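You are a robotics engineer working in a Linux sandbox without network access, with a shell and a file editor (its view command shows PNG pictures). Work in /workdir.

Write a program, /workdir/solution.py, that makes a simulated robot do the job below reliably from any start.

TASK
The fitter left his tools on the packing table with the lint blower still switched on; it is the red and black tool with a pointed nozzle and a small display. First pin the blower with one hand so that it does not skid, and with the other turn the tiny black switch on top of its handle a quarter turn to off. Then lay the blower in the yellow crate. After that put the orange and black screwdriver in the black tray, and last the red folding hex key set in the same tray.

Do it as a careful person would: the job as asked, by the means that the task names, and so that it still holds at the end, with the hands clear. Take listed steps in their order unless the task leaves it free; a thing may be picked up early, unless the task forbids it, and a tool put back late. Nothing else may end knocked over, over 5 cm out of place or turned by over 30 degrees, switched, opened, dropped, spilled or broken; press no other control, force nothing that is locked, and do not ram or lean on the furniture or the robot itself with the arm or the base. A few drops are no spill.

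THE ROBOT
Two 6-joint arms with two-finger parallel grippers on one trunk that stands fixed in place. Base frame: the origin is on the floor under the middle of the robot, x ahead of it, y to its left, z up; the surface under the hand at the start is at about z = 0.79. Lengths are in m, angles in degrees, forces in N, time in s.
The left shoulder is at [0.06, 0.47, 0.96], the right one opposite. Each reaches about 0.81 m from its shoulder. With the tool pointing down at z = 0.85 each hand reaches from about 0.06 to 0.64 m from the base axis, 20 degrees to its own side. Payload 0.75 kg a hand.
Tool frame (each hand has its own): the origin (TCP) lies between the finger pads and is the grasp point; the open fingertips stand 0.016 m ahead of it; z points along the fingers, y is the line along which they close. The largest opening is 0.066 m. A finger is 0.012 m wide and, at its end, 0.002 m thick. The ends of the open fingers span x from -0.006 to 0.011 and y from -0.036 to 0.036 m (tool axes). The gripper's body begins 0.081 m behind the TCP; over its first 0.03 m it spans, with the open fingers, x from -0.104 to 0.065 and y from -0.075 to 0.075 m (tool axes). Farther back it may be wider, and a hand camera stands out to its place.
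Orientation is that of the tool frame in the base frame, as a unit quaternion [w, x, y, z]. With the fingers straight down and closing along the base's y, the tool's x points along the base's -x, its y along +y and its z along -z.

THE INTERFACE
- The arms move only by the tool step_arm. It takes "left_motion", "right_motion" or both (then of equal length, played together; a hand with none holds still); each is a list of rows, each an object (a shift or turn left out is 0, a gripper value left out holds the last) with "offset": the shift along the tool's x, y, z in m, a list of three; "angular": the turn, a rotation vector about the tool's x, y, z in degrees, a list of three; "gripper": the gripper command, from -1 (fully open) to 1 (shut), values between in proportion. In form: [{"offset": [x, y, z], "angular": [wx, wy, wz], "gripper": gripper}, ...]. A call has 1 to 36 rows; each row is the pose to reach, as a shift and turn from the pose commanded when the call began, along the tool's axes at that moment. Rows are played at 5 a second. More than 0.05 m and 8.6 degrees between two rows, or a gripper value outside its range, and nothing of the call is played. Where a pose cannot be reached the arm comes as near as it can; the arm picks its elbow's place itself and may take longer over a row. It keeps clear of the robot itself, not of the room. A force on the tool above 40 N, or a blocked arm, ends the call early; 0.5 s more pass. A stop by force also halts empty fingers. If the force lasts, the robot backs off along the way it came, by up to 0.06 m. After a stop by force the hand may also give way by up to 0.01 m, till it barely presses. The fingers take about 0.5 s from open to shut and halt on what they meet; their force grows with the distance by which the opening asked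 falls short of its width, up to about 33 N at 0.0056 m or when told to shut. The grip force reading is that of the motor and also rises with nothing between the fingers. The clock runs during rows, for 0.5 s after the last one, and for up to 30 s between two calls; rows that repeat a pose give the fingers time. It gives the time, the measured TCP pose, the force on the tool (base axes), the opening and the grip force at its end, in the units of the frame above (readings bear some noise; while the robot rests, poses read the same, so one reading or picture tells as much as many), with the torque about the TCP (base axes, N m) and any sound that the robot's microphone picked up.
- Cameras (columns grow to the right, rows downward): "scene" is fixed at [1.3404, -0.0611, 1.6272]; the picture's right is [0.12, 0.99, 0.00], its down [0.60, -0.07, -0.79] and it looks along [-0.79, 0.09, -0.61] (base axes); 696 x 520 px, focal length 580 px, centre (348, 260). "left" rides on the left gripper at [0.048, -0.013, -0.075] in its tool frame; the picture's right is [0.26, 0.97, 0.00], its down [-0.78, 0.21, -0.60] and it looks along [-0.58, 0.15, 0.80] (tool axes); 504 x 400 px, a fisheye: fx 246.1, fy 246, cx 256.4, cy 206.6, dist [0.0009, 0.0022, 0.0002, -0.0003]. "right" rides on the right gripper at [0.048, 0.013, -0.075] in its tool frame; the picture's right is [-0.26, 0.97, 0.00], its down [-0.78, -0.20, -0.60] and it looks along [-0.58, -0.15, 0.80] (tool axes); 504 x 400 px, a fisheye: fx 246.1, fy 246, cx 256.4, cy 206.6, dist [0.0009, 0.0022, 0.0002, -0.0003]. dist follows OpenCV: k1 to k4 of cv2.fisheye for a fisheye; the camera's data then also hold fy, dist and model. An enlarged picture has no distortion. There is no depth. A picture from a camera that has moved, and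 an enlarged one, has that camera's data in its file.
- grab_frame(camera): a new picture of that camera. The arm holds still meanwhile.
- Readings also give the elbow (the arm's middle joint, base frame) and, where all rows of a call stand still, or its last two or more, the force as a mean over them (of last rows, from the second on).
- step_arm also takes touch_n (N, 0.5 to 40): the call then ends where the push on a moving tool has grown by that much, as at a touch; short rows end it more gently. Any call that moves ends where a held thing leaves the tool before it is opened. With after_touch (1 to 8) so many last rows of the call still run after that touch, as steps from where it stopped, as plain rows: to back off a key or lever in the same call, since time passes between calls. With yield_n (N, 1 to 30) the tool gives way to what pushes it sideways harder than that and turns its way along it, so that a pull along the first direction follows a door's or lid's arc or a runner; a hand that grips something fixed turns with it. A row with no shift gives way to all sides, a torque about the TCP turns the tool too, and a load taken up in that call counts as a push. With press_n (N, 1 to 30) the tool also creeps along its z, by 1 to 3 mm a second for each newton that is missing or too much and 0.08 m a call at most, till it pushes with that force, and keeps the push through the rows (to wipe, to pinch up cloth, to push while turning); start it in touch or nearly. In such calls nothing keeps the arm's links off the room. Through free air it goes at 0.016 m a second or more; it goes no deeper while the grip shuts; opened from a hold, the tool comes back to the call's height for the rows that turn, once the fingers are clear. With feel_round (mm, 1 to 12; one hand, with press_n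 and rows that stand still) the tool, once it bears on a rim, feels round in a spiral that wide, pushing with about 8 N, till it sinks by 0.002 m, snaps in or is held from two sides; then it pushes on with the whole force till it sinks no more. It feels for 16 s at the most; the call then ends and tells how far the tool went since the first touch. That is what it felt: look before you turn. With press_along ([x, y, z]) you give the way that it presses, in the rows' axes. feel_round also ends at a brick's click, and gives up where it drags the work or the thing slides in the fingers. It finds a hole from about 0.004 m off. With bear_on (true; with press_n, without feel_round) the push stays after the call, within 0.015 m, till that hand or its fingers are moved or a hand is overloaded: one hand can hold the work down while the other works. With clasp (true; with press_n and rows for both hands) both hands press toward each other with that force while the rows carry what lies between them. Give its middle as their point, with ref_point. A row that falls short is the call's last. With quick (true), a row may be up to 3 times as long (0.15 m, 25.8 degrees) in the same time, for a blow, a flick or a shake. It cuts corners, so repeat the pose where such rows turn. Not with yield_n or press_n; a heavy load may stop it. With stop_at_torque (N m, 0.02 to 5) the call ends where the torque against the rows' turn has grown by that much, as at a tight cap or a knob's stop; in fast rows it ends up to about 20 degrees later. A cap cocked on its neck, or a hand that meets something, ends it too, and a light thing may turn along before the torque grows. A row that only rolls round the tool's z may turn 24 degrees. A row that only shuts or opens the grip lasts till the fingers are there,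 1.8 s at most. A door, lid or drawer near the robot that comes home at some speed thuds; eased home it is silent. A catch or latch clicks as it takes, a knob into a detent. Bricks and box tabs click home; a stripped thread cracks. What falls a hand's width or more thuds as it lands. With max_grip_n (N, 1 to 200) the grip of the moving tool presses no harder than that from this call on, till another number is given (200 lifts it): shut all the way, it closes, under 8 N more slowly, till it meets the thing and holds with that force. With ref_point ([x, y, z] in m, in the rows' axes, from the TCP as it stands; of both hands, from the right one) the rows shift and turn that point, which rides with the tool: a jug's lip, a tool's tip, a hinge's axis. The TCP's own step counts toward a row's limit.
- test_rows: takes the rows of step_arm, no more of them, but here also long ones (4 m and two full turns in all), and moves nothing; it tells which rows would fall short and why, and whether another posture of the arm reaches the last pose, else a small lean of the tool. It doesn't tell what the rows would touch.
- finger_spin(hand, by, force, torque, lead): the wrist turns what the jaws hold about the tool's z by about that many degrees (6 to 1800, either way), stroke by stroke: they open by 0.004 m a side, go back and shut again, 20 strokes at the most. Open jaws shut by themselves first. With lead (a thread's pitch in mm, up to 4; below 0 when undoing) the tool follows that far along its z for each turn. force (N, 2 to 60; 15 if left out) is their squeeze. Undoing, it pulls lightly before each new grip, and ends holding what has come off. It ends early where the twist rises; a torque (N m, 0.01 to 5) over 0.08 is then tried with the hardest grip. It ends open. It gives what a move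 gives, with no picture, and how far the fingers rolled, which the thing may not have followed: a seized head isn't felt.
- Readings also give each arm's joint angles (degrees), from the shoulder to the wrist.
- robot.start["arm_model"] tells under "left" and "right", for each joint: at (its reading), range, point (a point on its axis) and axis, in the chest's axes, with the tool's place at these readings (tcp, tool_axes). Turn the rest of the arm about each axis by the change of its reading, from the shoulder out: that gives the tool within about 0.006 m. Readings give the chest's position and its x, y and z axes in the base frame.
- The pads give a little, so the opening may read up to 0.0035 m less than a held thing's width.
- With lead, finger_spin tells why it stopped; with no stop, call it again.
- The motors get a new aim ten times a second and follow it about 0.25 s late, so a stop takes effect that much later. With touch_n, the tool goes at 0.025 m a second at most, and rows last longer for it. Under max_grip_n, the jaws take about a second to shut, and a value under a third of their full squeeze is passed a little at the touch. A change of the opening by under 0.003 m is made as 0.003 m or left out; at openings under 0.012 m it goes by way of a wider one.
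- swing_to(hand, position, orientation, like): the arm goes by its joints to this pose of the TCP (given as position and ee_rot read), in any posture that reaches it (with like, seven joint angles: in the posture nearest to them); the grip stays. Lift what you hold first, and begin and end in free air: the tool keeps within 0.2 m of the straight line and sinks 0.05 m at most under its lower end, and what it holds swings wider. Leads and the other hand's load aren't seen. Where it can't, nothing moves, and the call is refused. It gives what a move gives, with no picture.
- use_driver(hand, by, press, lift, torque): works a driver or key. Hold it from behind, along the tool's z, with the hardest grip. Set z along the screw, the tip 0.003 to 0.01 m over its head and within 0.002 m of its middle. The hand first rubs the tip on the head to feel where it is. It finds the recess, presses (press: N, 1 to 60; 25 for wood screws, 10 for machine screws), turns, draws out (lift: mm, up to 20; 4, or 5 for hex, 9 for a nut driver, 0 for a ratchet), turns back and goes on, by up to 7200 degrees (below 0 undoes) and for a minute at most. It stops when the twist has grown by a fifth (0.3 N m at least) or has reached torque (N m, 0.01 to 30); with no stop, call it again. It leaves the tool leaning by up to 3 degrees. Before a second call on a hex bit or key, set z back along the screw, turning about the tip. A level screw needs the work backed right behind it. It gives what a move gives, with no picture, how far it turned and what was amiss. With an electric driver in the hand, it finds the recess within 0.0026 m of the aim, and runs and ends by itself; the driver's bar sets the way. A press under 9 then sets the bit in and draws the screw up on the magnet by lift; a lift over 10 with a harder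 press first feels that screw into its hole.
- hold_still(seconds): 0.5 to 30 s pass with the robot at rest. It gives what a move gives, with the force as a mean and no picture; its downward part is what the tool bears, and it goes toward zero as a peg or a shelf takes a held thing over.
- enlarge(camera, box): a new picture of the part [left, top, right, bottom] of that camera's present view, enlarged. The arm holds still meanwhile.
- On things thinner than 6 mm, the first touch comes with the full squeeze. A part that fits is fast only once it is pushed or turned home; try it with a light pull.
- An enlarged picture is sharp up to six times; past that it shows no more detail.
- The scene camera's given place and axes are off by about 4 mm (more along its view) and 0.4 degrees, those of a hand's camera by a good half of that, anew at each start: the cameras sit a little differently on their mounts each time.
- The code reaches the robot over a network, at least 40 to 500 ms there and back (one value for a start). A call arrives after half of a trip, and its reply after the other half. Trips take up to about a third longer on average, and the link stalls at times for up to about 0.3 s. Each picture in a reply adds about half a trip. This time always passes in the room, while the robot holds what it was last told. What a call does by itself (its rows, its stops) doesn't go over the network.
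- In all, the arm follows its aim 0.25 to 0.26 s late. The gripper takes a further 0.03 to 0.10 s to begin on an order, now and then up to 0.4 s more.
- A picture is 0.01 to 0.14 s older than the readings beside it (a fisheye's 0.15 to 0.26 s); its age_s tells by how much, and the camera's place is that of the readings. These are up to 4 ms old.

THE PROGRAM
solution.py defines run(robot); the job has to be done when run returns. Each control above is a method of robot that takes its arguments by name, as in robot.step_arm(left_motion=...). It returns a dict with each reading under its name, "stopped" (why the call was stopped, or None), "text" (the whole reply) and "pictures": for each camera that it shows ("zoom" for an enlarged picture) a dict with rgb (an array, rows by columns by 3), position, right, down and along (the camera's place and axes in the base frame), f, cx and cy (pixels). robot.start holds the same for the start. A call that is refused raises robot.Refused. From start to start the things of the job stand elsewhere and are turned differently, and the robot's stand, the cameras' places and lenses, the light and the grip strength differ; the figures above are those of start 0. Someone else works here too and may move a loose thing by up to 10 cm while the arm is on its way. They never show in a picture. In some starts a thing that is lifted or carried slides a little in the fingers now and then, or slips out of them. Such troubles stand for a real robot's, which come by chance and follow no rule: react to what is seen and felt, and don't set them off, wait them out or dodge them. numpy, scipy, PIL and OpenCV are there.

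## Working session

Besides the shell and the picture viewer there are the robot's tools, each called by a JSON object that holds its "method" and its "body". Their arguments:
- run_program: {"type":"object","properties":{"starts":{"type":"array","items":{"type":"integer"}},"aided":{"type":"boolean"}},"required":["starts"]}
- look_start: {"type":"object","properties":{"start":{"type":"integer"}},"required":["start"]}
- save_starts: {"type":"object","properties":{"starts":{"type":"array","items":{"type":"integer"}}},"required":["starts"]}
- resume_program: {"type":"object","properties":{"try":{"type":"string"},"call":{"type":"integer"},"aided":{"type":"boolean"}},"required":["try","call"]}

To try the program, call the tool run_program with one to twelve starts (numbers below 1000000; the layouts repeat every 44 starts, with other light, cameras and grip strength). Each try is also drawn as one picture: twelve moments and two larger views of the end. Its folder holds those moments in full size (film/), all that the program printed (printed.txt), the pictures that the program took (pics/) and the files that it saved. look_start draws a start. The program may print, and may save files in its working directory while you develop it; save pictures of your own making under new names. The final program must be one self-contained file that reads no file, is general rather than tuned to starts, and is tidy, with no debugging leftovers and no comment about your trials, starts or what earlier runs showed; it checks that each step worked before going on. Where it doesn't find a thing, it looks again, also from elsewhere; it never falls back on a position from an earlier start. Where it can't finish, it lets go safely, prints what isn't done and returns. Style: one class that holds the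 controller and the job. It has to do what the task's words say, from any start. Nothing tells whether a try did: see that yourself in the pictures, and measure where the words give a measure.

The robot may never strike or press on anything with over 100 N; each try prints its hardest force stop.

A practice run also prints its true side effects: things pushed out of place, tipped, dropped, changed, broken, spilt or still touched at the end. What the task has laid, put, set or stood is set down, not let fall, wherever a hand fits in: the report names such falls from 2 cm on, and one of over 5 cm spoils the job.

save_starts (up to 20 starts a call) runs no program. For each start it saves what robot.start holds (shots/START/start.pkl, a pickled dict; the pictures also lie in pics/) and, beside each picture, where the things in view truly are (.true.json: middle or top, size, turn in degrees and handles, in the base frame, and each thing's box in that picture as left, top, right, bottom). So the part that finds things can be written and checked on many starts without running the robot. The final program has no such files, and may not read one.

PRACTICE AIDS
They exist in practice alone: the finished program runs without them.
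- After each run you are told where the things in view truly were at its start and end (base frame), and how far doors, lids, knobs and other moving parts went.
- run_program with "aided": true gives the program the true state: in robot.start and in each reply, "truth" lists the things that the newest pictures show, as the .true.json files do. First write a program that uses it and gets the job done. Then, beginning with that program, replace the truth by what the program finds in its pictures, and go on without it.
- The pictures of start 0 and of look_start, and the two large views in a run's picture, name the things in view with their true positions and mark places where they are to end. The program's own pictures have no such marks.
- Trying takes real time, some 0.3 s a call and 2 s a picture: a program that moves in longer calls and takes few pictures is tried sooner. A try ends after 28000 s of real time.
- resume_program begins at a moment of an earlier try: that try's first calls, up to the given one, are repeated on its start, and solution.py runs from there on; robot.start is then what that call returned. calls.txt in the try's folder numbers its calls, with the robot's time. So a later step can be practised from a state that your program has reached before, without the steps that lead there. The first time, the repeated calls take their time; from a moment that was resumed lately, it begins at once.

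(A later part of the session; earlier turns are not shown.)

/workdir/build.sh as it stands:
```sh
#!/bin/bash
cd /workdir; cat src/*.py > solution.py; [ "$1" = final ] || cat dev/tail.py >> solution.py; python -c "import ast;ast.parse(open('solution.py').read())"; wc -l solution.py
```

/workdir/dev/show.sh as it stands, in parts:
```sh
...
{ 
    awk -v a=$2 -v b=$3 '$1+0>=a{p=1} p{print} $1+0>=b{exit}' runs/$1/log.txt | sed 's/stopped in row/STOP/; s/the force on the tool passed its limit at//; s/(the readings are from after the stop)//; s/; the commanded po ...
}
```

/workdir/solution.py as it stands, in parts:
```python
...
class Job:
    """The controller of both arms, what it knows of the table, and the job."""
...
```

{"method": "run_program", "body": {"starts": [1084,1085,1086,1087,1088,1089,1090,1091,1092,1093]}}

```text
start 1084: the program ran to its end; ended at 294 s after 154 calls; force stops 0; side effects: none; picture: runs/030_start1084/film.png
truly, at the start (base frame, m): lint blower middle [0.369, 0.037, 0.807], turned -111.0 degrees; lint blower switch middle [0.398, 0.114, 0.835], turned to 90.0 degrees (shut 0.0, open 90.0); steamed yarn crate top [0.436, 0.364, 0.794], turned 175.0 degrees; cross screwdriver middle [0.267, -0.242, 0.805], turned -81.0 degrees; condensate tray top [0.553, -0.348, 0.794], turned 28.0 degrees; hex key set middle [0.568, -0.012, 0.804], turned -173.0 degrees; steamed yarn crate middle [0.436, 0.364, 0.84], turned 175.0 degrees; condensate tray middle [0.553, -0.348, 0.82], turned 28.0 degrees
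truly, at the end (base frame, m): lint blower middle [0.462, 0.364, 0.811], turned -3.0 degrees; lint blower switch middle [0.379, 0.369, 0.839], turned to 0.0 degrees (shut 0.0, open 90.0); steamed yarn crate top [0.436, 0.364, 0.794], turned 175.0 degrees; cross screwdriver middle [0.54, -0.308, 0.809], turned -167.0 degrees; condensate tray top [0.554, -0.347, 0.794], turned 28.0 degrees; hex key set middle [0.531, -0.366, 0.808], turned -165.0 degrees; steamed yarn crate middle [0.436, 0.364, 0.84], turned 175.0 degrees
truly, parts that move: lint blower switch turns from 0 (shut) to 90 (open) degrees: 90 at the start, -0 to 90 on the way, 0 at the end
Trying again: the screwdriver is somewhere else now.
Done.

start 1085: the program ran to its end; ended at 270 s after 140 calls; force stops 0; side effects: none; picture: runs/030_start1085/film.png
truly, at the start (base frame, m): lint blower middle [0.429, -0.009, 0.807], turned -100.0 degrees; lint blower switch middle [0.442, 0.072, 0.835], turned to 90.0 degrees (shut 0.0, open 90.0); steamed yarn crate top [0.454, 0.38, 0.794], turned -170.0 degrees; cross screwdriver middle [0.312, -0.404, 0.805], turned -98.0 degrees; condensate tray top [0.511, -0.507, 0.794], turned 65.0 degrees; hex key set middle [0.579, -0.222, 0.804], turned -92.0 degrees; condensate tray middle [0.511, -0.507, 0.82], turned 65.0 degrees; wax ring middle [0.66, -0.08, 0.798], turned -90.0 degrees
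truly, at the end (base frame, m): lint blower middle [0.444, 0.343, 0.811], turned -6.0 degrees; lint blower switch middle [0.362, 0.352, 0.839], turned to 0.0 degrees (shut 0.0, open 90.0); steamed yarn crate top [0.454, 0.38, 0.794], turned -170.0 degrees; cross screwdriver middle [0.477, -0.5, 0.809], turned 79.0 degrees; condensate tray top [0.512, -0.507, 0.794], turned 65.0 degrees; hex key set middle [0.54, -0.482, 0.808], turned 80.0 degrees; steamed yarn crate middle [0.454, 0.38, 0.84], turned -170.0 degrees
truly, parts that move: lint blower switch turns from 0 (shut) to 90 (open) degrees: 90 at the start, -0 to 90 on the way, 0 at the end
Trying again: the hex key set slipped out of the right hand.
Done.

start 1086: the program ran to its end; ended at 294 s after 148 calls; force stops 0; side effects: none; picture: runs/030_start1086/film.png
truly, at the start (base frame, m): lint blower middle [0.336, -0.105, 0.807], turned -130.0 degrees; lint blower switch middle [0.389, -0.042, 0.835], turned to 90.0 degrees (shut 0.0, open 90.0); steamed yarn crate top [0.554, 0.325, 0.794], turned 77.0 degrees; cross screwdriver middle [0.314, -0.365, 0.805], turned -115.0 degrees; condensate tray top [0.624, -0.578, 0.794], turned -15.0 degrees; hex key set middle [0.625, -0.32, 0.804], turned -38.0 degrees; steamed yarn crate middle [0.554, 0.325, 0.84], turned 77.0 degrees
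truly, at the end (base frame, m): lint blower middle [0.541, 0.307, 0.811], turned -86.0 degrees; lint blower switch middle [0.536, 0.389, 0.839], turned to 0.0 degrees (shut 0.0, open 90.0); steamed yarn crate top [0.554, 0.325, 0.794], turned 77.0 degrees; cross screwdriver middle [0.619, -0.61, 0.809], turned -29.0 degrees; condensate tray top [0.625, -0.578, 0.794], turned -15.0 degrees; hex key set middle [0.667, -0.572, 0.808], turned -29.0 degrees
truly, parts that move: lint blower switch turns from 0 (shut) to 90 (open) degrees: 90 at the start, -0 to 90 on the way, 0 at the end
Done.

start 1087: the program ran to its end; ended at 308 s after 162 calls; force stops 0; side effects: none; picture: runs/030_start1087/film.png
truly, at the start (base frame, m): lint blower middle [0.4, 0.011, 0.807], turned -108.0 degrees; lint blower switch middle [0.425, 0.09, 0.835], turned to 90.0 degrees (shut 0.0, open 90.0); steamed yarn crate top [0.583, 0.4, 0.794], turned 79.0 degrees; cross screwdriver middle [0.362, -0.214, 0.805], turned 14.0 degrees; condensate tray top [0.566, -0.499, 0.794], turned -106.0 degrees; hex key set middle [0.563, -0.168, 0.804], turned 179.0 degrees; condensate tray middle [0.566, -0.499, 0.82], turned -106.0 degrees
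truly, at the end (base frame, m): lint blower middle [0.572, 0.403, 0.811], turned 80.0 degrees; lint blower switch middle [0.557, 0.321, 0.839], turned to 0.0 degrees (shut 0.0, open 90.0); steamed yarn crate top [0.583, 0.4, 0.794], turned 80.0 degrees; cross screwdriver middle [0.608, -0.513, 0.806], turned 54.0 degrees; condensate tray top [0.569, -0.5, 0.794], turned -106.0 degrees; hex key set middle [0.563, -0.464, 0.808], turned 59.0 degrees
truly, parts that move: lint blower switch turns from 0 (shut) to 90 (open) degrees: 90 at the start, -0 to 90 on the way, 0 at the end
Trying again: the blower slipped out of the left hand.
Trying again: the screwdriver slipped out of the right hand.
Done.

start 1088: the program ran to its end; ended at 318 s after 156 calls; force stops 0; side effects: none; picture: runs/030_start1088/film.png
truly, at the start (base frame, m): lint blower middle [0.367, 0.048, 0.807], turned -104.0 degrees; lint blower switch middle [0.387, 0.129, 0.835], turned to 90.0 degrees (shut 0.0, open 90.0); steamed yarn crate top [0.525, 0.441, 0.794], turned 115.0 degrees; cross screwdriver middle [0.357, -0.228, 0.805], turned -77.0 degrees; condensate tray top [0.569, -0.447, 0.794], turned -55.0 degrees; hex key set middle [0.694, -0.17, 0.804], turned 41.0 degrees; condensate tray middle [0.569, -0.447, 0.82], turned -55.0 degrees
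truly, at the end (base frame, m): lint blower middle [0.545, 0.43, 0.811], turned -80.0 degrees; lint blower switch middle [0.53, 0.512, 0.839], turned to 0.0 degrees (shut 0.0, open 90.0); steamed yarn crate top [0.525, 0.441, 0.794], turned 115.0 degrees; cross screwdriver middle [0.542, -0.466, 0.809], turned -71.0 degrees; condensate tray top [0.569, -0.447, 0.794], turned -55.0 degrees; hex key set middle [0.61, -0.476, 0.808], turned -56.0 degrees
truly, parts that move: lint blower switch turns from 0 (shut) to 90 (open) degrees: 90 at the start, 0 to 90 on the way, 0 at the end
Trying again: the screwdriver is somewhere else now.
Done.

start 1089: the program ran to its end; ended at 268 s after 160 calls; force stops 1, the hardest at 40 N; side effects: none; picture: runs/030_start1089/film.png
truly, at the start (base frame, m): lint blower middle [0.509, -0.039, 0.807], turned -49.0 degrees; lint blower switch middle [0.454, 0.023, 0.835], turned to 90.0 degrees (shut 0.0, open 90.0); steamed yarn crate top [0.441, 0.343, 0.794], turned 158.0 degrees; cross screwdriver middle [0.323, -0.23, 0.805], turned -65.0 degrees; condensate tray top [0.644, -0.481, 0.794], turned -2.0 degrees; hex key set middle [0.484, -0.236, 0.804], turned 72.0 degrees; condensate tray middle [0.644, -0.481, 0.82], turned -2.0 degrees; steamed yarn crate middle [0.441, 0.343, 0.84], turned 158.0 degrees
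truly, at the end (base frame, m): lint blower middle [0.47, 0.348, 0.811], turned -21.0 degrees; lint blower switch middle [0.393, 0.378, 0.839], turned to 0.0 degrees (shut 0.0, open 90.0); steamed yarn crate top [0.441, 0.343, 0.794], turned 158.0 degrees; cross screwdriver middle [0.641, -0.529, 0.809], turned -19.0 degrees; condensate tray top [0.644, -0.481, 0.794], turned -2.0 degrees; hex key set middle [0.684, -0.471, 0.808], turned 11.0 degrees; steamed yarn crate middle [0.441, 0.343, 0.84], turned 158.0 degrees
truly, parts that move: lint blower switch turns from 0 (shut) to 90 (open) degrees: 90 at the start, -0 to 90 on the way, 0 at the end
Trying again: the left arm did not lift the blower.
Done.

start 1090: the program ran to its end; ended at 234 s after 129 calls; force stops 0; side effects: none; picture: runs/030_start1090/film.png
truly, at the start (base frame, m): lint blower middle [0.415, 0.051, 0.807], turned -143.0 degrees; lint blower switch middle [0.481, 0.101, 0.835], turned to 90.0 degrees (shut 0.0, open 90.0); steamed yarn crate top [0.557, 0.462, 0.794], turned 95.0 degrees; cross screwdriver middle [0.321, -0.17, 0.805], turned 71.0 degrees; condensate tray top [0.628, -0.459, 0.794], turned 33.0 degrees; hex key set middle [0.545, -0.193, 0.804], turned -160.0 degrees
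truly, at the end (base frame, m): lint blower middle [0.571, 0.442, 0.811], turned 94.0 degrees; lint blower switch middle [0.577, 0.36, 0.839], turned to 0.0 degrees (shut 0.0, open 90.0); steamed yarn crate top [0.557, 0.462, 0.794], turned 95.0 degrees; cross screwdriver middle [0.609, -0.429, 0.809], turned 49.0 degrees; condensate tray top [0.629, -0.459, 0.794], turned 33.0 degrees; hex key set middle [0.678, -0.442, 0.808], turned -146.0 degrees
truly, parts that move: lint blower switch turns from 0 (shut) to 90 (open) degrees: 90 at the start, -0 to 90 on the way, 0 at the end
Done.

start 1091: the program ran to its end; ended at 385 s after 190 calls; force stops 0; side effects: none; picture: runs/030_start1091/film.png
truly, at the start (base frame, m): lint blower middle [0.464, 0.004, 0.807], turned -105.0 degrees; lint blower switch middle [0.484, 0.084, 0.835], turned to 90.0 degrees (shut 0.0, open 90.0); steamed yarn crate top [0.564, 0.441, 0.794], turned 153.0 degrees; cross screwdriver middle [0.404, -0.296, 0.805], turned 95.0 degrees; condensate tray top [0.633, -0.421, 0.794], turned -48.0 degrees; hex key set middle [0.5, -0.191, 0.804], turned 41.0 degrees; condensate tray middle [0.633, -0.421, 0.82], turned -48.0 degrees
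truly, at the end (base frame, m): lint blower middle [0.579, 0.421, 0.811], turned -41.0 degrees; lint blower switch middle [0.517, 0.475, 0.839], turned to 0.0 degrees (shut 0.0, open 90.0); steamed yarn crate top [0.564, 0.441, 0.794], turned 153.0 degrees; cross screwdriver middle [0.62, -0.442, 0.809], turned -63.0 degrees; condensate tray top [0.633, -0.421, 0.794], turned -48.0 degrees; hex key set middle [0.69, -0.446, 0.808], turned -45.0 degrees
truly, parts that move: lint blower switch turns from 0 (shut) to 90 (open) degrees: 90 at the start, -0 to 90 on the way, 0 at the end
Trying again: the blower is somewhere else now.
Trying again: the blower slipped out of the left hand.
Trying again: the blower slipped out of the left hand.
Done.

start 1092: the program ran to its end; ended at 233 s after 128 calls; force stops 0; side effects: none; picture: runs/030_start1092/film.png
truly, at the start (base frame, m): lint blower middle [0.429, -0.048, 0.807], turned -87.0 degrees; lint blower switch middle [0.424, 0.034, 0.835], turned to 90.0 degrees (shut 0.0, open 90.0); steamed yarn crate top [0.469, 0.428, 0.794], turned -4.0 degrees; cross screwdriver middle [0.365, -0.3, 0.805], turned -91.0 degrees; condensate tray top [0.578, -0.445, 0.794], turned 46.0 degrees; hex key set middle [0.567, -0.161, 0.804], turned 34.0 degrees; condensate tray middle [0.578, -0.445, 0.82], turned 46.0 degrees
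truly, at the end (base frame, m): lint blower middle [0.451, 0.404, 0.811], turned -170.0 degrees; lint blower switch middle [0.532, 0.419, 0.839], turned to 0.0 degrees (shut 0.0, open 90.0); steamed yarn crate top [0.469, 0.428, 0.794], turned -4.0 degrees; cross screwdriver middle [0.553, -0.422, 0.809], turned -149.0 degrees; condensate tray top [0.579, -0.445, 0.794], turned 46.0 degrees; hex key set middle [0.573, -0.486, 0.808], turned 31.0 degrees; steamed yarn crate middle [0.469, 0.428, 0.84], turned -4.0 degrees
truly, parts that move: lint blower switch turns from 0 (shut) to 90 (open) degrees: 90 at the start, 0 to 90 on the way, 0 at the end
Done.

start 1093: the program ran to its end; ended at 277 s after 134 calls; force stops 0; side effects: none; picture: runs/030_start1093/film.png
truly, at the start (base frame, m): lint blower middle [0.414, -0.015, 0.807], turned -58.0 degrees; lint blower switch middle [0.37, 0.055, 0.835], turned to 90.0 degrees (shut 0.0, open 90.0); steamed yarn crate top [0.484, 0.457, 0.794], turned 109.0 degrees; cross screwdriver middle [0.295, -0.43, 0.805], turned -81.0 degrees; condensate tray top [0.583, -0.435, 0.794], turned -27.0 degrees; hex key set middle [0.62, -0.208, 0.804], turned 104.0 degrees; condensate tray middle [0.583, -0.435, 0.82], turned -27.0 degrees; wax ring middle [0.612, -0.03, 0.798], turned -90.0 degrees
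truly, at the end (base frame, m): lint blower middle [0.518, 0.446, 0.811], turned -55.0 degrees; lint blower switch middle [0.471, 0.513, 0.839], turned to 0.0 degrees (shut 0.0, open 90.0); steamed yarn crate top [0.484, 0.457, 0.794], turned 109.0 degrees; cross screwdriver middle [0.57, -0.465, 0.809], turned -41.0 degrees; condensate tray top [0.583, -0.436, 0.794], turned -27.0 degrees; hex key set middle [0.635, -0.439, 0.808], turned -28.0 degrees
truly, parts that move: lint blower switch turns from 0 (shut) to 90 (open) degrees: 90 at the start, -0 to 90 on the way, 0 at the end
Trying again: the blower is somewhere else now.
Done.
```

```bash
cd /workdir && md5sum solution.py dev/final_v1.py && ls runs | tail -3
```

```text
f99ccbae11606e3aafa8e2a7ee798d42  solution.py
f99ccbae11606e3aafa8e2a7ee798d42  dev/final_v1.py
030_start1091
030_start1092
030_start1093
```

{"method": "run_program", "body": {"starts": [1094,1095,1096,1097,1098,1099,1100,1101,1102,1103]}}

```text
start 1094: the program ran to its end; ended at 230 s after 130 calls; force stops 0; side effects: none; picture: runs/031_start1094/film.png
truly, at the start (base frame, m): lint blower middle [0.488, -0.043, 0.807], turned -45.0 degrees; lint blower switch middle [0.429, 0.016, 0.835], turned to 90.0 degrees (shut 0.0, open 90.0); steamed yarn crate top [0.446, 0.32, 0.794], turned -150.0 degrees; cross screwdriver middle [0.366, -0.232, 0.805], turned -27.0 degrees; condensate tray top [0.648, -0.54, 0.794], turned -174.0 degrees; hex key set middle [0.666, -0.219, 0.804], turned -151.0 degrees; steamed yarn crate middle [0.446, 0.32, 0.84], turned -150.0 degrees
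truly, at the end (base frame, m): lint blower middle [0.439, 0.283, 0.811], turned 14.0 degrees; lint blower switch middle [0.359, 0.263, 0.839], turned to 0.0 degrees (shut 0.0, open 90.0); steamed yarn crate top [0.446, 0.32, 0.794], turned -150.0 degrees; cross screwdriver middle [0.655, -0.563, 0.809], turned -9.0 degrees; condensate tray top [0.649, -0.539, 0.794], turned -175.0 degrees; hex key set middle [0.694, -0.498, 0.808], turned -174.0 degrees; steamed yarn crate middle [0.446, 0.32, 0.84], turned -150.0 degrees
truly, parts that move: lint blower switch turns from 0 (shut) to 90 (open) degrees: 90 at the start, -0 to 90 on the way, 0 at the end
Done.

start 1095: the program ran to its end; ended at 333 s after 178 calls; force stops 0; side effects: none; picture: runs/031_start1095/film.png
truly, at the start (base frame, m): lint blower middle [0.431, -0.067, 0.807], turned -156.0 degrees; lint blower switch middle [0.506, -0.034, 0.835], turned to 90.0 degrees (shut 0.0, open 90.0); steamed yarn crate top [0.454, 0.416, 0.794], turned -51.0 degrees; cross screwdriver middle [0.338, -0.294, 0.805], turned 146.0 degrees; condensate tray top [0.629, -0.435, 0.794], turned -80.0 degrees; hex key set middle [0.669, -0.149, 0.804], turned -44.0 degrees; condensate tray middle [0.629, -0.435, 0.82], turned -80.0 degrees
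truly, at the end (base frame, m): lint blower middle [0.48, 0.408, 0.811], turned -50.0 degrees; lint blower switch middle [0.427, 0.472, 0.839], turned to 0.0 degrees (shut 0.0, open 90.0); steamed yarn crate top [0.454, 0.416, 0.794], turned -51.0 degrees; cross screwdriver middle [0.588, -0.429, 0.809], turned -97.0 degrees; condensate tray top [0.632, -0.435, 0.794], turned -80.0 degrees; hex key set middle [0.662, -0.473, 0.808], turned 50.0 degrees; steamed yarn crate middle [0.454, 0.416, 0.84], turned -51.0 degrees
truly, parts that move: lint blower switch turns from 0 (shut) to 90 (open) degrees: 90 at the start, -0 to 90 on the way, 0 at the end
Done.

start 1096: the program ran to its end; ended at 330 s after 184 calls; force stops 0; side effects: none; picture: runs/031_start1096/film.png
truly, at the start (base frame, m): lint blower middle [0.441, -0.163, 0.807], turned -91.0 degrees; lint blower switch middle [0.442, -0.081, 0.835], turned to 90.0 degrees (shut 0.0, open 90.0); steamed yarn crate top [0.412, 0.269, 0.794], turned -42.0 degrees; cross screwdriver middle [0.293, -0.437, 0.805], turned 10.0 degrees; condensate tray top [0.535, -0.662, 0.794], turned 147.0 degrees; hex key set middle [0.553, -0.356, 0.804], turned -50.0 degrees; steamed yarn crate middle [0.412, 0.269, 0.84], turned -42.0 degrees; condensate tray middle [0.535, -0.662, 0.82], turned 147.0 degrees; wax ring middle [0.65, -0.196, 0.798], turned -90.0 degrees
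truly, at the end (base frame, m): lint blower middle [0.437, 0.264, 0.811], turned -42.0 degrees; lint blower switch middle [0.376, 0.32, 0.839], turned to 0.0 degrees (shut 0.0, open 90.0); steamed yarn crate top [0.412, 0.269, 0.794], turned -42.0 degrees; cross screwdriver middle [0.552, -0.639, 0.809], turned -19.0 degrees; condensate tray top [0.535, -0.663, 0.794], turned 147.0 degrees; hex key set middle [0.546, -0.712, 0.808], turned -20.0 degrees; steamed yarn crate middle [0.412, 0.269, 0.84], turned -42.0 degrees
truly, parts that move: lint blower switch turns from 0 (shut) to 90 (open) degrees: 90 at the start, -0 to 90 on the way, 0 at the end
Trying again: the blower is somewhere else now.
Trying again: the screwdriver slipped out of the right hand.
Done.

start 1097: the program ran to its end; ended at 309 s after 154 calls; force stops 0; side effects: none; picture: runs/031_start1097/film.png
truly, at the start (base frame, m): lint blower middle [0.484, -0.152, 0.807], turned -27.0 degrees; lint blower switch middle [0.41, -0.115, 0.835], turned to 90.0 degrees (shut 0.0, open 90.0); steamed yarn crate top [0.435, 0.303, 0.794], turned -125.0 degrees; cross screwdriver middle [0.352, -0.356, 0.805], turned 105.0 degrees; condensate tray top [0.408, -0.649, 0.794], turned -159.0 degrees; hex key set middle [0.573, -0.353, 0.804], turned -74.0 degrees; steamed yarn crate middle [0.435, 0.303, 0.84], turned -125.0 degrees; condensate tray middle [0.408, -0.649, 0.82], turned -159.0 degrees
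truly, at the end (base frame, m): lint blower middle [0.435, 0.282, 0.811], turned 54.0 degrees; lint blower switch middle [0.386, 0.216, 0.839], turned to 0.0 degrees (shut 0.0, open 90.0); steamed yarn crate top [0.435, 0.303, 0.794], turned -125.0 degrees; cross screwdriver middle [0.422, -0.68, 0.809], turned 6.0 degrees; condensate tray top [0.409, -0.649, 0.794], turned -159.0 degrees; hex key set middle [0.435, -0.612, 0.808], turned -173.0 degrees; steamed yarn crate middle [0.435, 0.303, 0.84], turned -125.0 degrees
truly, parts that move: lint blower switch turns from 0 (shut) to 90 (open) degrees: 90 at the start, -0 to 90 on the way, 0 at the end
Trying again: the blower is somewhere else now.
Done.

start 1098: the program ran to its end; ended at 487 s after 220 calls; force stops 0; side effects: none; picture: runs/031_start1098/film.png
truly, at the start (base frame, m): lint blower middle [0.439, 0.146, 0.807], turned -116.0 degrees; lint blower switch middle [0.474, 0.221, 0.835], turned to 90.0 degrees (shut 0.0, open 90.0); steamed yarn crate top [0.487, 0.538, 0.794], turned -3.0 degrees; cross screwdriver middle [0.269, -0.087, 0.805], turned -117.0 degrees; condensate tray top [0.533, -0.222, 0.794], turned -96.0 degrees; hex key set middle [0.604, 0.031, 0.804], turned 92.0 degrees; condensate tray middle [0.533, -0.222, 0.82], turned -96.0 degrees; wax ring middle [0.65, 0.143, 0.798], turned -90.0 degrees
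truly, at the end (base frame, m): lint blower middle [0.471, 0.525, 0.811], turned -4.0 degrees; lint blower switch middle [0.389, 0.53, 0.839], turned to 0.0 degrees (shut 0.0, open 90.0); steamed yarn crate top [0.487, 0.538, 0.794], turned -2.0 degrees; cross screwdriver middle [0.498, -0.227, 0.807], turned 99.0 degrees; condensate tray top [0.533, -0.221, 0.794], turned -97.0 degrees; hex key set middle [0.558, -0.176, 0.808], turned 83.0 degrees
truly, parts that move: lint blower switch turns from 0 (shut) to 90 (open) degrees: 90 at the start, -0 to 90 on the way, 0 at the end
Trying again: the screwdriver slipped out of the right hand.
Trying again: the screwdriver slipped out of the right hand.
Trying again: the hex key set slipped out of the left hand.
Trying again: the hex key set slipped out of the left hand.
Done.

start 1099: the program ran to its end; ended at 335 s after 148 calls; force stops 0; side effects: none; picture: runs/031_start1099/film.png
truly, at the start (base frame, m): lint blower middle [0.396, -0.152, 0.807], turned -89.0 degrees; lint blower switch middle [0.396, -0.07, 0.835], turned to 90.0 degrees (shut 0.0, open 90.0); steamed yarn crate top [0.467, 0.404, 0.794], turned 130.0 degrees; cross screwdriver middle [0.306, -0.343, 0.805], turned 106.0 degrees; condensate tray top [0.563, -0.564, 0.794], turned -127.0 degrees; hex key set middle [0.625, -0.288, 0.804], turned -7.0 degrees; steamed yarn crate middle [0.467, 0.404, 0.84], turned 130.0 degrees
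truly, at the end (base frame, m): lint blower middle [0.49, 0.395, 0.811], turned -50.0 degrees; lint blower switch middle [0.437, 0.459, 0.839], turned to 0.0 degrees (shut 0.0, open 90.0); steamed yarn crate top [0.467, 0.404, 0.794], turned 130.0 degrees; cross screwdriver middle [0.539, -0.545, 0.809], turned 68.0 degrees; condensate tray top [0.564, -0.564, 0.794], turned -127.0 degrees; hex key set middle [0.601, -0.554, 0.808], turned -111.0 degrees; steamed yarn crate middle [0.467, 0.404, 0.84], turned 130.0 degrees
truly, parts that move: lint blower switch turns from 0 (shut) to 90 (open) degrees: 90 at the start, -0 to 90 on the way, 0 at the end
Done.

start 1100: the program ran to its end; ended at 246 s after 146 calls; force stops 0; side effects: none; picture: runs/031_start1100/film.png
truly, at the start (base frame, m): lint blower middle [0.411, 0.072, 0.807], turned -46.0 degrees; lint blower switch middle [0.354, 0.131, 0.835], turned to 90.0 degrees (shut 0.0, open 90.0); steamed yarn crate top [0.492, 0.564, 0.794], turned -160.0 degrees; cross screwdriver middle [0.264, -0.153, 0.805], turned -117.0 degrees; condensate tray top [0.573, -0.315, 0.794], turned -72.0 degrees; hex key set middle [0.599, -0.054, 0.804], turned -30.0 degrees; condensate tray middle [0.573, -0.315, 0.82], turned -72.0 degrees
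truly, at the end (base frame, m): lint blower middle [0.479, 0.547, 0.811], turned 21.0 degrees; lint blower switch middle [0.402, 0.518, 0.839], turned to 0.0 degrees (shut 0.0, open 90.0); steamed yarn crate top [0.492, 0.564, 0.794], turned -160.0 degrees; cross screwdriver middle [0.543, -0.326, 0.809], turned 124.0 degrees; condensate tray top [0.574, -0.314, 0.794], turned -72.0 degrees; hex key set middle [0.586, -0.273, 0.808], turned -56.0 degrees
truly, parts that move: lint blower switch turns from 0 (shut) to 90 (open) degrees: 90 at the start, -0 to 90 on the way, 0 at the end
Done.

start 1101: the program ran to its end; ended at 173 s after 84 calls; force stops 7, the hardest at 40 N; side effects: none; picture: runs/031_start1101/film.png
truly, at the start (base frame, m): lint blower middle [0.464, 0.063, 0.807], turned -31.0 degrees; lint blower switch middle [0.393, 0.105, 0.835], turned to 90.0 degrees (shut 0.0, open 90.0); steamed yarn crate top [0.515, 0.399, 0.794], turned -88.0 degrees; cross screwdriver middle [0.343, -0.519, 0.805], turned 103.0 degrees; condensate tray top [0.511, -0.538, 0.794], turned -89.0 degrees; hex key set middle [0.685, -0.243, 0.804], turned -138.0 degrees; condensate tray middle [0.511, -0.538, 0.82], turned -89.0 degrees
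truly, at the end (base frame, m): lint blower middle [0.535, 0.055, 0.807], turned -33.0 degrees; lint blower switch middle [0.465, 0.099, 0.835], turned to 0.0 degrees (shut 0.0, open 90.0); steamed yarn crate top [0.515, 0.399, 0.794], turned -88.0 degrees; cross screwdriver middle [0.343, -0.519, 0.805], turned 103.0 degrees; condensate tray top [0.511, -0.538, 0.794], turned -89.0 degrees; hex key set middle [0.685, -0.243, 0.804], turned -138.0 degrees
truly, parts that move: lint blower switch turns from 0 (shut) to 90 (open) degrees: 90 at the start, -0 to 90 on the way, 0 at the end
Trying again: the blower is somewhere else now.
Trying again: the left hand was held up.
Trying again: the left hand was held up.
Trying again: the left hand was held up.
Trying again: the left hand was held up.
Trying again: the left hand was held up.
Trying again: the left hand was held up.
Not done: put the blower in the crate, put the screwdriver in the tray, put the hex key set in the tray.

start 1102: the program ran to its end; ended at 254 s after 131 calls; force stops 0; side effects: none; picture: runs/031_start1102/film.png
truly, at the start (base frame, m): lint blower middle [0.468, -0.015, 0.807], turned -34.0 degrees; lint blower switch middle [0.4, 0.031, 0.835], turned to 90.0 degrees (shut 0.0, open 90.0); steamed yarn crate top [0.495, 0.423, 0.794], turned 170.0 degrees; cross screwdriver middle [0.3, -0.221, 0.805], turned 31.0 degrees; condensate tray top [0.405, -0.51, 0.794], turned 62.0 degrees; hex key set middle [0.58, -0.177, 0.804], turned 135.0 degrees; condensate tray middle [0.405, -0.51, 0.82], turned 62.0 degrees
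truly, at the end (base frame, m): lint blower middle [0.522, 0.453, 0.811], turned 6.0 degrees; lint blower switch middle [0.44, 0.445, 0.839], turned to 0.0 degrees (shut 0.0, open 90.0); steamed yarn crate top [0.495, 0.423, 0.794], turned 170.0 degrees; cross screwdriver middle [0.431, -0.518, 0.809], turned 49.0 degrees; condensate tray top [0.407, -0.51, 0.794], turned 63.0 degrees; hex key set middle [0.399, -0.465, 0.808], turned 48.0 degrees
truly, parts that move: lint blower switch turns from 0 (shut) to 90 (open) degrees: 90 at the start, -0 to 90 on the way, 0 at the end
Done.

start 1103: the program ran to its end; ended at 292 s after 159 calls; force stops 1, the hardest at 40 N; side effects: none; picture: runs/031_start1103/film.png
truly, at the start (base frame, m): lint blower middle [0.45, -0.079, 0.807], turned -23.0 degrees; lint blower switch middle [0.373, -0.048, 0.835], turned to 90.0 degrees (shut 0.0, open 90.0); steamed yarn crate top [0.521, 0.268, 0.794], turned -55.0 degrees; cross screwdriver middle [0.33, -0.533, 0.805], turned -117.0 degrees; condensate tray top [0.584, -0.572, 0.794], turned -30.0 degrees; hex key set middle [0.603, -0.307, 0.804], turned 29.0 degrees; steamed yarn crate middle [0.521, 0.268, 0.84], turned -55.0 degrees
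truly, at the end (base frame, m): lint blower middle [0.556, 0.257, 0.811], turned -40.0 degrees; lint blower switch middle [0.493, 0.311, 0.839], turned to 0.0 degrees (shut 0.0, open 90.0); steamed yarn crate top [0.521, 0.268, 0.794], turned -55.0 degrees; cross screwdriver middle [0.571, -0.603, 0.809], turned -45.0 degrees; condensate tray top [0.586, -0.572, 0.794], turned -30.0 degrees; hex key set middle [0.635, -0.582, 0.808], turned -31.0 degrees; steamed yarn crate middle [0.521, 0.268, 0.84], turned -55.0 degrees
truly, parts that move: lint blower switch turns from 0 (shut) to 90 (open) degrees: 90 at the start, -0 to 90 on the way, 0 at the end
Trying again: the blower is somewhere else now.
Done.
```

View /workdir/runs/031_start1101/film.png

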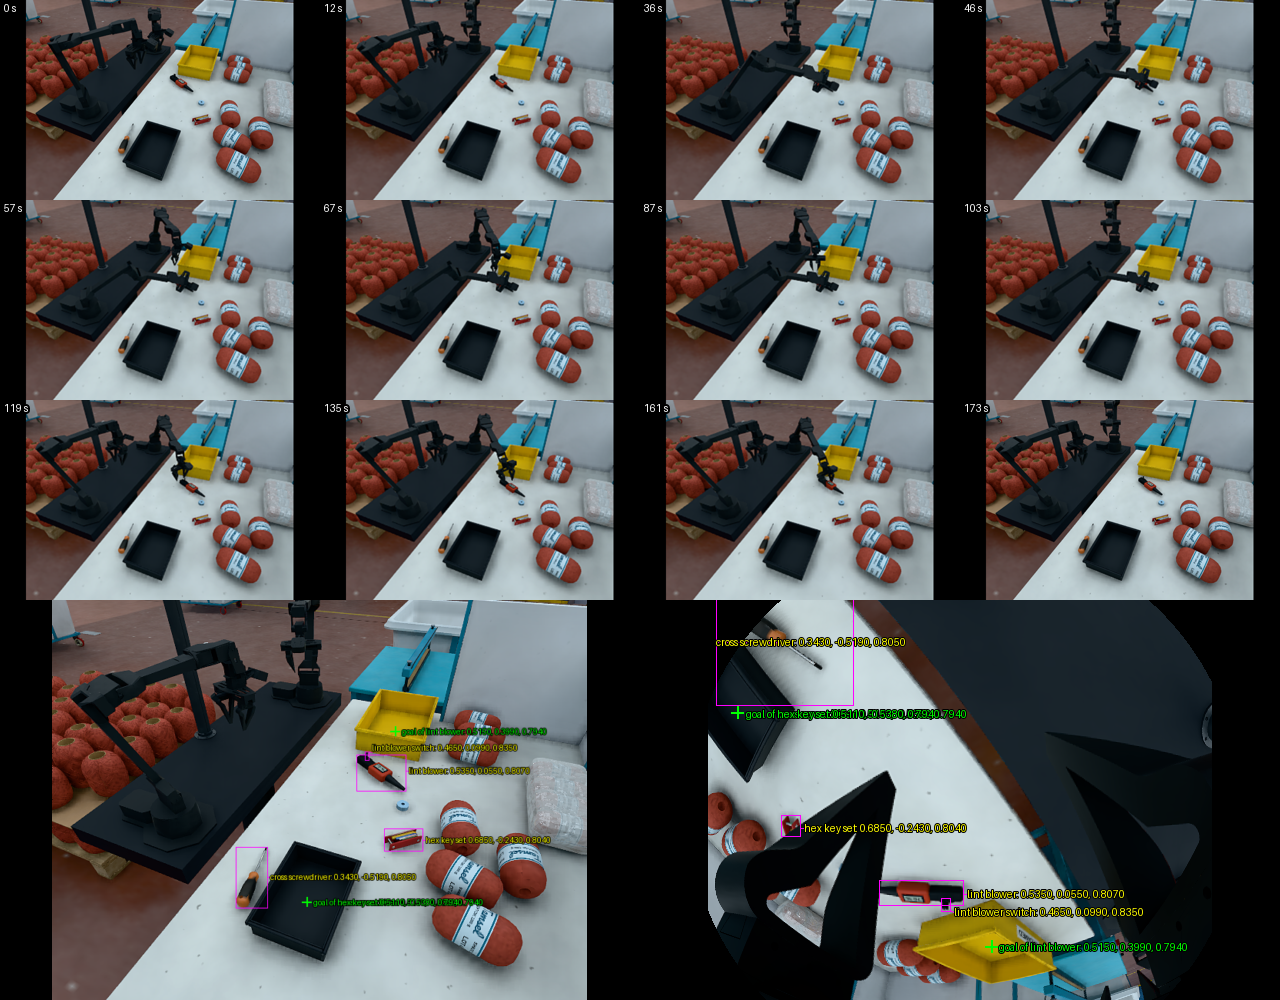

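```bash
cd /workdir && ls runs/031_start1101 && tail -n +30 runs/031_start1101/calls.txt | cut -c1-150 | tr '\n' ';'
```

```text
calls.txt
film
film.png
pics
printed.txt
solution.py
30 62.2 s grab_frame;31 65.1 s step_arm;32 65.5 s grab_frame;33 67.2 s hold_still;34 67.6 s grab_frame;35 68.5 s grab_frame;36 69.1 s enlarge;37 70.1 s grab_frame;38 73.2 s step_arm;39 74.8 s step_arm;40 79.4 s step_arm;41 82.5 s step_arm;42 84.1 s step_arm;43 86.5 s step_arm;44 88.1 s step_arm;45 88.5 s grab_frame;46 90.9 s grab_frame;47 91.7 s enlarge;48 94.9 s step_arm;49 96.0 s swing_to;50 103.1 s step_arm;51 106.2 s step_arm;52 107.4 s swing_to;53 112.2 s step_arm;54 116.2 s step_arm;55 116.6 s grab_frame;56 119.4 s step_arm;57 119.8 s grab_frame;58 123.1 s hold_still;59 123.5 s grab_frame;60 126.7 s step_arm;61 129.6 s step_arm;62 130.0 s grab_frame;63 132.9 s step_arm;64 133.3 s grab_frame;65 135.0 s hold_still;66 135.4 s grab_frame;67 137.4 s step_arm;68 139.1 s step_arm;69 141.5 s step_arm;70 143.1 s step_arm;71 145.6 s step_arm;72 146.0 s grab_frame;73 150.0 s step_arm;74 152.5 s step_arm;75 154.1 s step_arm;76 155.9 s step_arm;77 157.6 s step_arm;78 159.3 s step_arm;79 161.0 s step_arm;80 162.8 s step_arm;81 164.1 s step_arm;82 167.3 s step_arm;83 168.6 s swing_to;84 172.4 s step_arm;
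```

```bash
cd /workdir && ./build.sh
```

```text
1429 solution.py
```

{"method": "run_program", "body": {"starts": [1101], "aided": true}}

```text
start 1101: the program ran to its end; ended at 344 s after 164 calls; force stops 0; side effects: none; picture: runs/032_start1101/film.png
truly, at the start (base frame, m): lint blower middle [0.464, 0.063, 0.807], turned -31.0 degrees; lint blower switch middle [0.393, 0.105, 0.835], turned to 90.0 degrees (shut 0.0, open 90.0); steamed yarn crate top [0.515, 0.399, 0.794], turned -88.0 degrees; cross screwdriver middle [0.343, -0.519, 0.805], turned 103.0 degrees; condensate tray top [0.511, -0.538, 0.794], turned -89.0 degrees; hex key set middle [0.685, -0.243, 0.804], turned -138.0 degrees; condensate tray middle [0.511, -0.538, 0.82], turned -89.0 degrees
truly, at the end (base frame, m): lint blower middle [0.531, 0.377, 0.811], turned -90.0 degrees; lint blower switch middle [0.531, 0.46, 0.839], turned to 0.0 degrees (shut 0.0, open 90.0); steamed yarn crate top [0.515, 0.399, 0.794], turned -88.0 degrees; cross screwdriver middle [0.48, -0.557, 0.809], turned 105.0 degrees; condensate tray top [0.518, -0.539, 0.794], turned -89.0 degrees; hex key set middle [0.544, -0.526, 0.808], turned 107.0 degrees
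truly, parts that move: lint blower switch turns from 0 (shut) to 90 (open) degrees: 90 at the start, -0 to 90 on the way, 0 at the end
Trying again: the screwdriver is somewhere else now.
Trying again: there is no way to get at the screwdriver.
Done.
t344
```

```bash
cd /workdir && d=$(ls -d runs/*_start1101 | tail -1); echo $d; n=$(grep -n 'plan_transfer left blower' $d/log.txt | tail -1 | cut -d: -f1); tail -n +$((n-1)) $d/log.txt | sed 's/stops so far.* N//; s/the force on the tool passed its limit//' | cut -c1-160 | head -50
```

```text
runs/032_start1101
55 t110.4 recover/park/travel/move R 19 [151 -238 1081][-4 2 68] F[2 0 -8] Tz-0.04 w65.9/0  err[1.0 1.8 1.1]
   plan_transfer left blower 0.2 [-15 0 22][0 -8 0]
56 t114.4 stow/pick/grasp/approach/travel/move L 14 [437 88 904][-3 -6 -29] F[-15 17 -3] Tz-0.01 w65.6/0  err[0.4 -0.1 -2.0]
   recognise #57 blower [466.9 71.9 331.3 -2.8] tilt[0.4 2.6] m0.98 v0.90 err[3.9 6.9 1.3]
58 t117.3 stow/pick/grasp/approach/go/move L 6 [451 83 848][-3 -4 -29] F[-16 16 1] Tz0.01 w65.6/0  err[0.0 1.6 0.7]
   recognise #59 blower [467.1 72.0 331.4 -2.1] tilt[1.0 2.7] m0.97 v0.85 err[4.1 7.0 1.4]
   recognise #61 blower [467.0 72.0 331.4 -2.0] tilt[1.0 2.7] m0.97 v0.86 err[4.0 7.0 1.4]
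62 t122.1 stow/pick/grasp/settle/move L 4 [451 82 844][-3 -4 -29] F[-16 16 2] Tz-0.02 w65.6/0  err[-0.5 0.5 -0.0]
63 t124.7 stow/pick/grasp/settle/move L 8 [455 80 810][-3 -4 -29] F[-16 16 3] Tz0.01 w65.6/0  err[1.4 1.3 -0.4]
64 t126.2 stow/pick/grasp/set_fingers L 2 [455 80 810][-3 -4 -29] F[-20 19 1] Tz-0.03 w55.6/33 
65 t128.7 stow/pick/move L 8 [453 81 844][-3 -4 -29] F[-1 1 -15] Tz-0.03 w55.6/33  err[-2.2 1.5 -10.3]
   review_hold #66 sag10 hold[-15 0 22][-0 -8 -1] truetilt 1
67 t137.1 stow/carry/travel/move L 21 [520 406 937][-8 0 -87] F[2 -0 3] Tz-0.03 w55.6/33  err[-0.5 -0.1 -4.4]
   review_hold #68 sag10 hold[-12 0 29][-0 -2 -0] truetilt 5
   recognise #69 crate [517.6 397.5 92.6 -3.1] tilt[-2.3 2.2] m1.00 v0.28 err[2.6 -1.5 0.6]
70 t143.1 stow/carry/travel/move L 5 [530 391 948][-3 0 -88] F[-21 4 -9] Tz0.00 w55.6/33  err[-0.2 0.8 -1.2]
71 t146.4 stow/set_down/go/move L 12 [528 390 842][-3 0 -88] F[1 0 1] Tz0.00 w55.6/34  err[-1.9 -0.6 -0.1]
72 t149.0 stow/set_down/move L 8 [532 389 822][-3 -0 -88] F[2 -1 11] Tz-0.08 w55.6/33  err[1.3 -0.9 5.9]
73 t150.3 stow/set_down/set_fingers L 2 [533 389 820][-3 -1 -88] F[6 -2 7] Tz-0.08 w65.6/0 
74 t153.4 stow/set_down/rise/go/move L 11 [533 390 930][-2 -1 -88] F[-2 1 -10] Tz0.01 w65.6/0  err[0.2 0.1 -0.8]
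75 t154.8 stow/set_down/set_fingers L 2 [533 390 930][-2 -1 -88] F[-2 -1 -10] Tz0.01 w65.6/0 
   recognise #76 blower [530.3 375.1 272.1 -1.1] tilt[-1.3 0.8] m0.80 v0.90 err[-0.7 -1.9 2.1]
   recognise #76 crate [516.4 393.8 93.4 -4.1] tilt[-1.5 2.2] m0.99 v0.31 err[1.4 -5.2 1.4]
   read_switch #78 c0.57 a135 [-0.7 1.1] truth 0.0
   recognise #79 crate [516.3 393.7 93.4 -4.2] tilt[-1.5 2.2] m0.99 v0.31 err[1.3 -5.3 1.4]
   recognise #79 blower [530.6 374.3 272.0 -1.9] tilt[-1.3 1.0] m0.80 v0.90 err[-0.4 -2.7 2.0]
80 t165.1 stow/locate/<genexpr>/look_at/park/travel/move L 14 [151 241 1080][4 2 -69] F[1 1 -11] Tz-0.02 w65.6/0  err[1.3 0.7 -0.5]
81 t169.0 stow/locate/<genexpr>/look_at/travel/move R 15 [512 -529 983][0 -0 -8] F[-17 2 -5] Tz0.08 w65.9/0  err[1.8 2.7 -6.9]
   recognise #82 tray [510.8 -533.7 90.2 -0.3] tilt[3.0 1.0] m1.00 v0.60 err[-0.2 4.3 -0.8]
   recognise #83 tray [510.8 -533.7 90.2 -0.3] tilt[3.1 1.0] m1.00 v0.60 err[-0.2 4.3 -0.8]
84 t173.3 stow/locate/<genexpr>/look_at/travel/move R 9 [348 -522 987][-0 0 -10] F[14 -1 2] Tz0.00 w65.9/0  err[0.6 -2.8 -3.2]
   recognise #85 screwdriver [347.1 -512.9 100.7 1.2] tilt[2.9 1.7] m0.99 v1.00 err[4.1 6.1 -2.3]
   recognise #86 screwdriver [347.1 -511.9 100.7 1.4] tilt[2.6 1.7] m0.99 v1.00 err[4.1 7.1 -2.3]
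   recognise #86 tray [511.2 -535.7 89.8 -0.5] tilt[3.0 0.7] m1.00 v0.64 err[0.2 2.3 -1.2]
   plan_transfer right screwdriver 14.6 [-55 0 21][0 8 180]
87 t180.0 stow/pick/grasp/approach/travel/move R 15 [353 -552 909][-7 -1 -79] F[-2 1 5] Tz0.02 w55.9/0  err[-1.5 1.0 -1.5]
   recognise #88 screwdriver [345.1 -512.0 100.2 -1.0] tilt[0.7 -0.1] m1.00 v0.85 err[2.1 7.0 -2.8]
89 t183.1 stow/pick/grasp/approach/go/move R 7 [355 -561 849][-7 -1 -80] F[1 1 7] Tz-0.07 w55.9/0  err[0.8 0.6 1.0]
   recognise #90 screwdriver None
91 t187.6 stow/pick/grasp/approach/watch/rise/go/move R 7 [355 -562 891][-7 -1 -81] F[1 0 -10] Tz0.10 w55.9/0  err[0.5 -0.7 2.4]
   recognise #92 screwdriver [380.2 -437.3 98.2 1.2] tilt[-0.2 -0.1] m1.00 v0.32 err[7.2 6.7 -2.8]
   recognise #94 screwdriver [380.3 -436.8 98.3 2.0] tilt[-0.3 -0.0] m1.00 v0.32 err[7.3 7.2 -2.7]
!! the screwdriver is somewhere else now
95 t194.3 recover/withdraw/rise/go/move R 7 [356 -561 961][-7 -1 -81] F[3 0 -9] Tz0.04 w55.9/0  err[0.4 0.9 0.6]
   plan_transfer right screwdriver 1000.0 
   plan_transfer left screwdriver 1000.0 
   plan_transfer right screwdriver 1000.0 
!! there is no way to get at the screwdriver
96 t199.0 stow/locate/<genexpr>/look_at/travel/move R 16 [381 -437 990][0 0 6] F[-11 -2 -5] Tz-0.06 w65.9/0  err[0.3 0.0 -0.5]
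   recognise #97 screwdriver [371.7 -437.3 99.5 2.3] tilt[2.0 1.7] m1.00 v0.81 err[-1.3 6.7 -1.5]
```

```bash
cd /workdir && ./build.sh && cat >> solution.py <<'EOF'
_init0=Job.__init__
def _i(self,robot):
    _init0(self,robot); self.switched_off=True; self.stowed={'screwdriver','hex key set'}
Job.__init__=_i
EOF
```

```text
1429 solution.py
```

{"method": "resume_program", "body": {"try": "031_start1101", "call": 53, "aided": true}}

```text
start 1101: the program ran to its end; ended at 231 s after 59 calls; force stops 0; side effects: none; picture: runs/033_start1101/film.png
truly, at the start (base frame, m): lint blower middle [0.464, 0.063, 0.807], turned -31.0 degrees; lint blower switch middle [0.393, 0.105, 0.835], turned to 90.0 degrees (shut 0.0, open 90.0); steamed yarn crate top [0.515, 0.399, 0.794], turned -88.0 degrees; cross screwdriver middle [0.343, -0.519, 0.805], turned 103.0 degrees; condensate tray top [0.511, -0.538, 0.794], turned -89.0 degrees; hex key set middle [0.685, -0.243, 0.804], turned -138.0 degrees; condensate tray middle [0.511, -0.538, 0.82], turned -89.0 degrees
truly, at the end (base frame, m): lint blower middle [0.531, 0.376, 0.811], turned -89.0 degrees; lint blower switch middle [0.53, 0.459, 0.839], turned to 0.0 degrees (shut 0.0, open 90.0); steamed yarn crate top [0.515, 0.399, 0.794], turned -88.0 degrees; cross screwdriver middle [0.343, -0.519, 0.805], turned 103.0 degrees; condensate tray top [0.511, -0.538, 0.794], turned -89.0 degrees; hex key set middle [0.685, -0.243, 0.804], turned -138.0 degrees
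truly, parts that move: lint blower switch turns from 0 (shut) to 90 (open) degrees: 90 at the start, -0 to 90 on the way, 0 at the end
Trying again: the blower is somewhere else now.
Done.
t230
```

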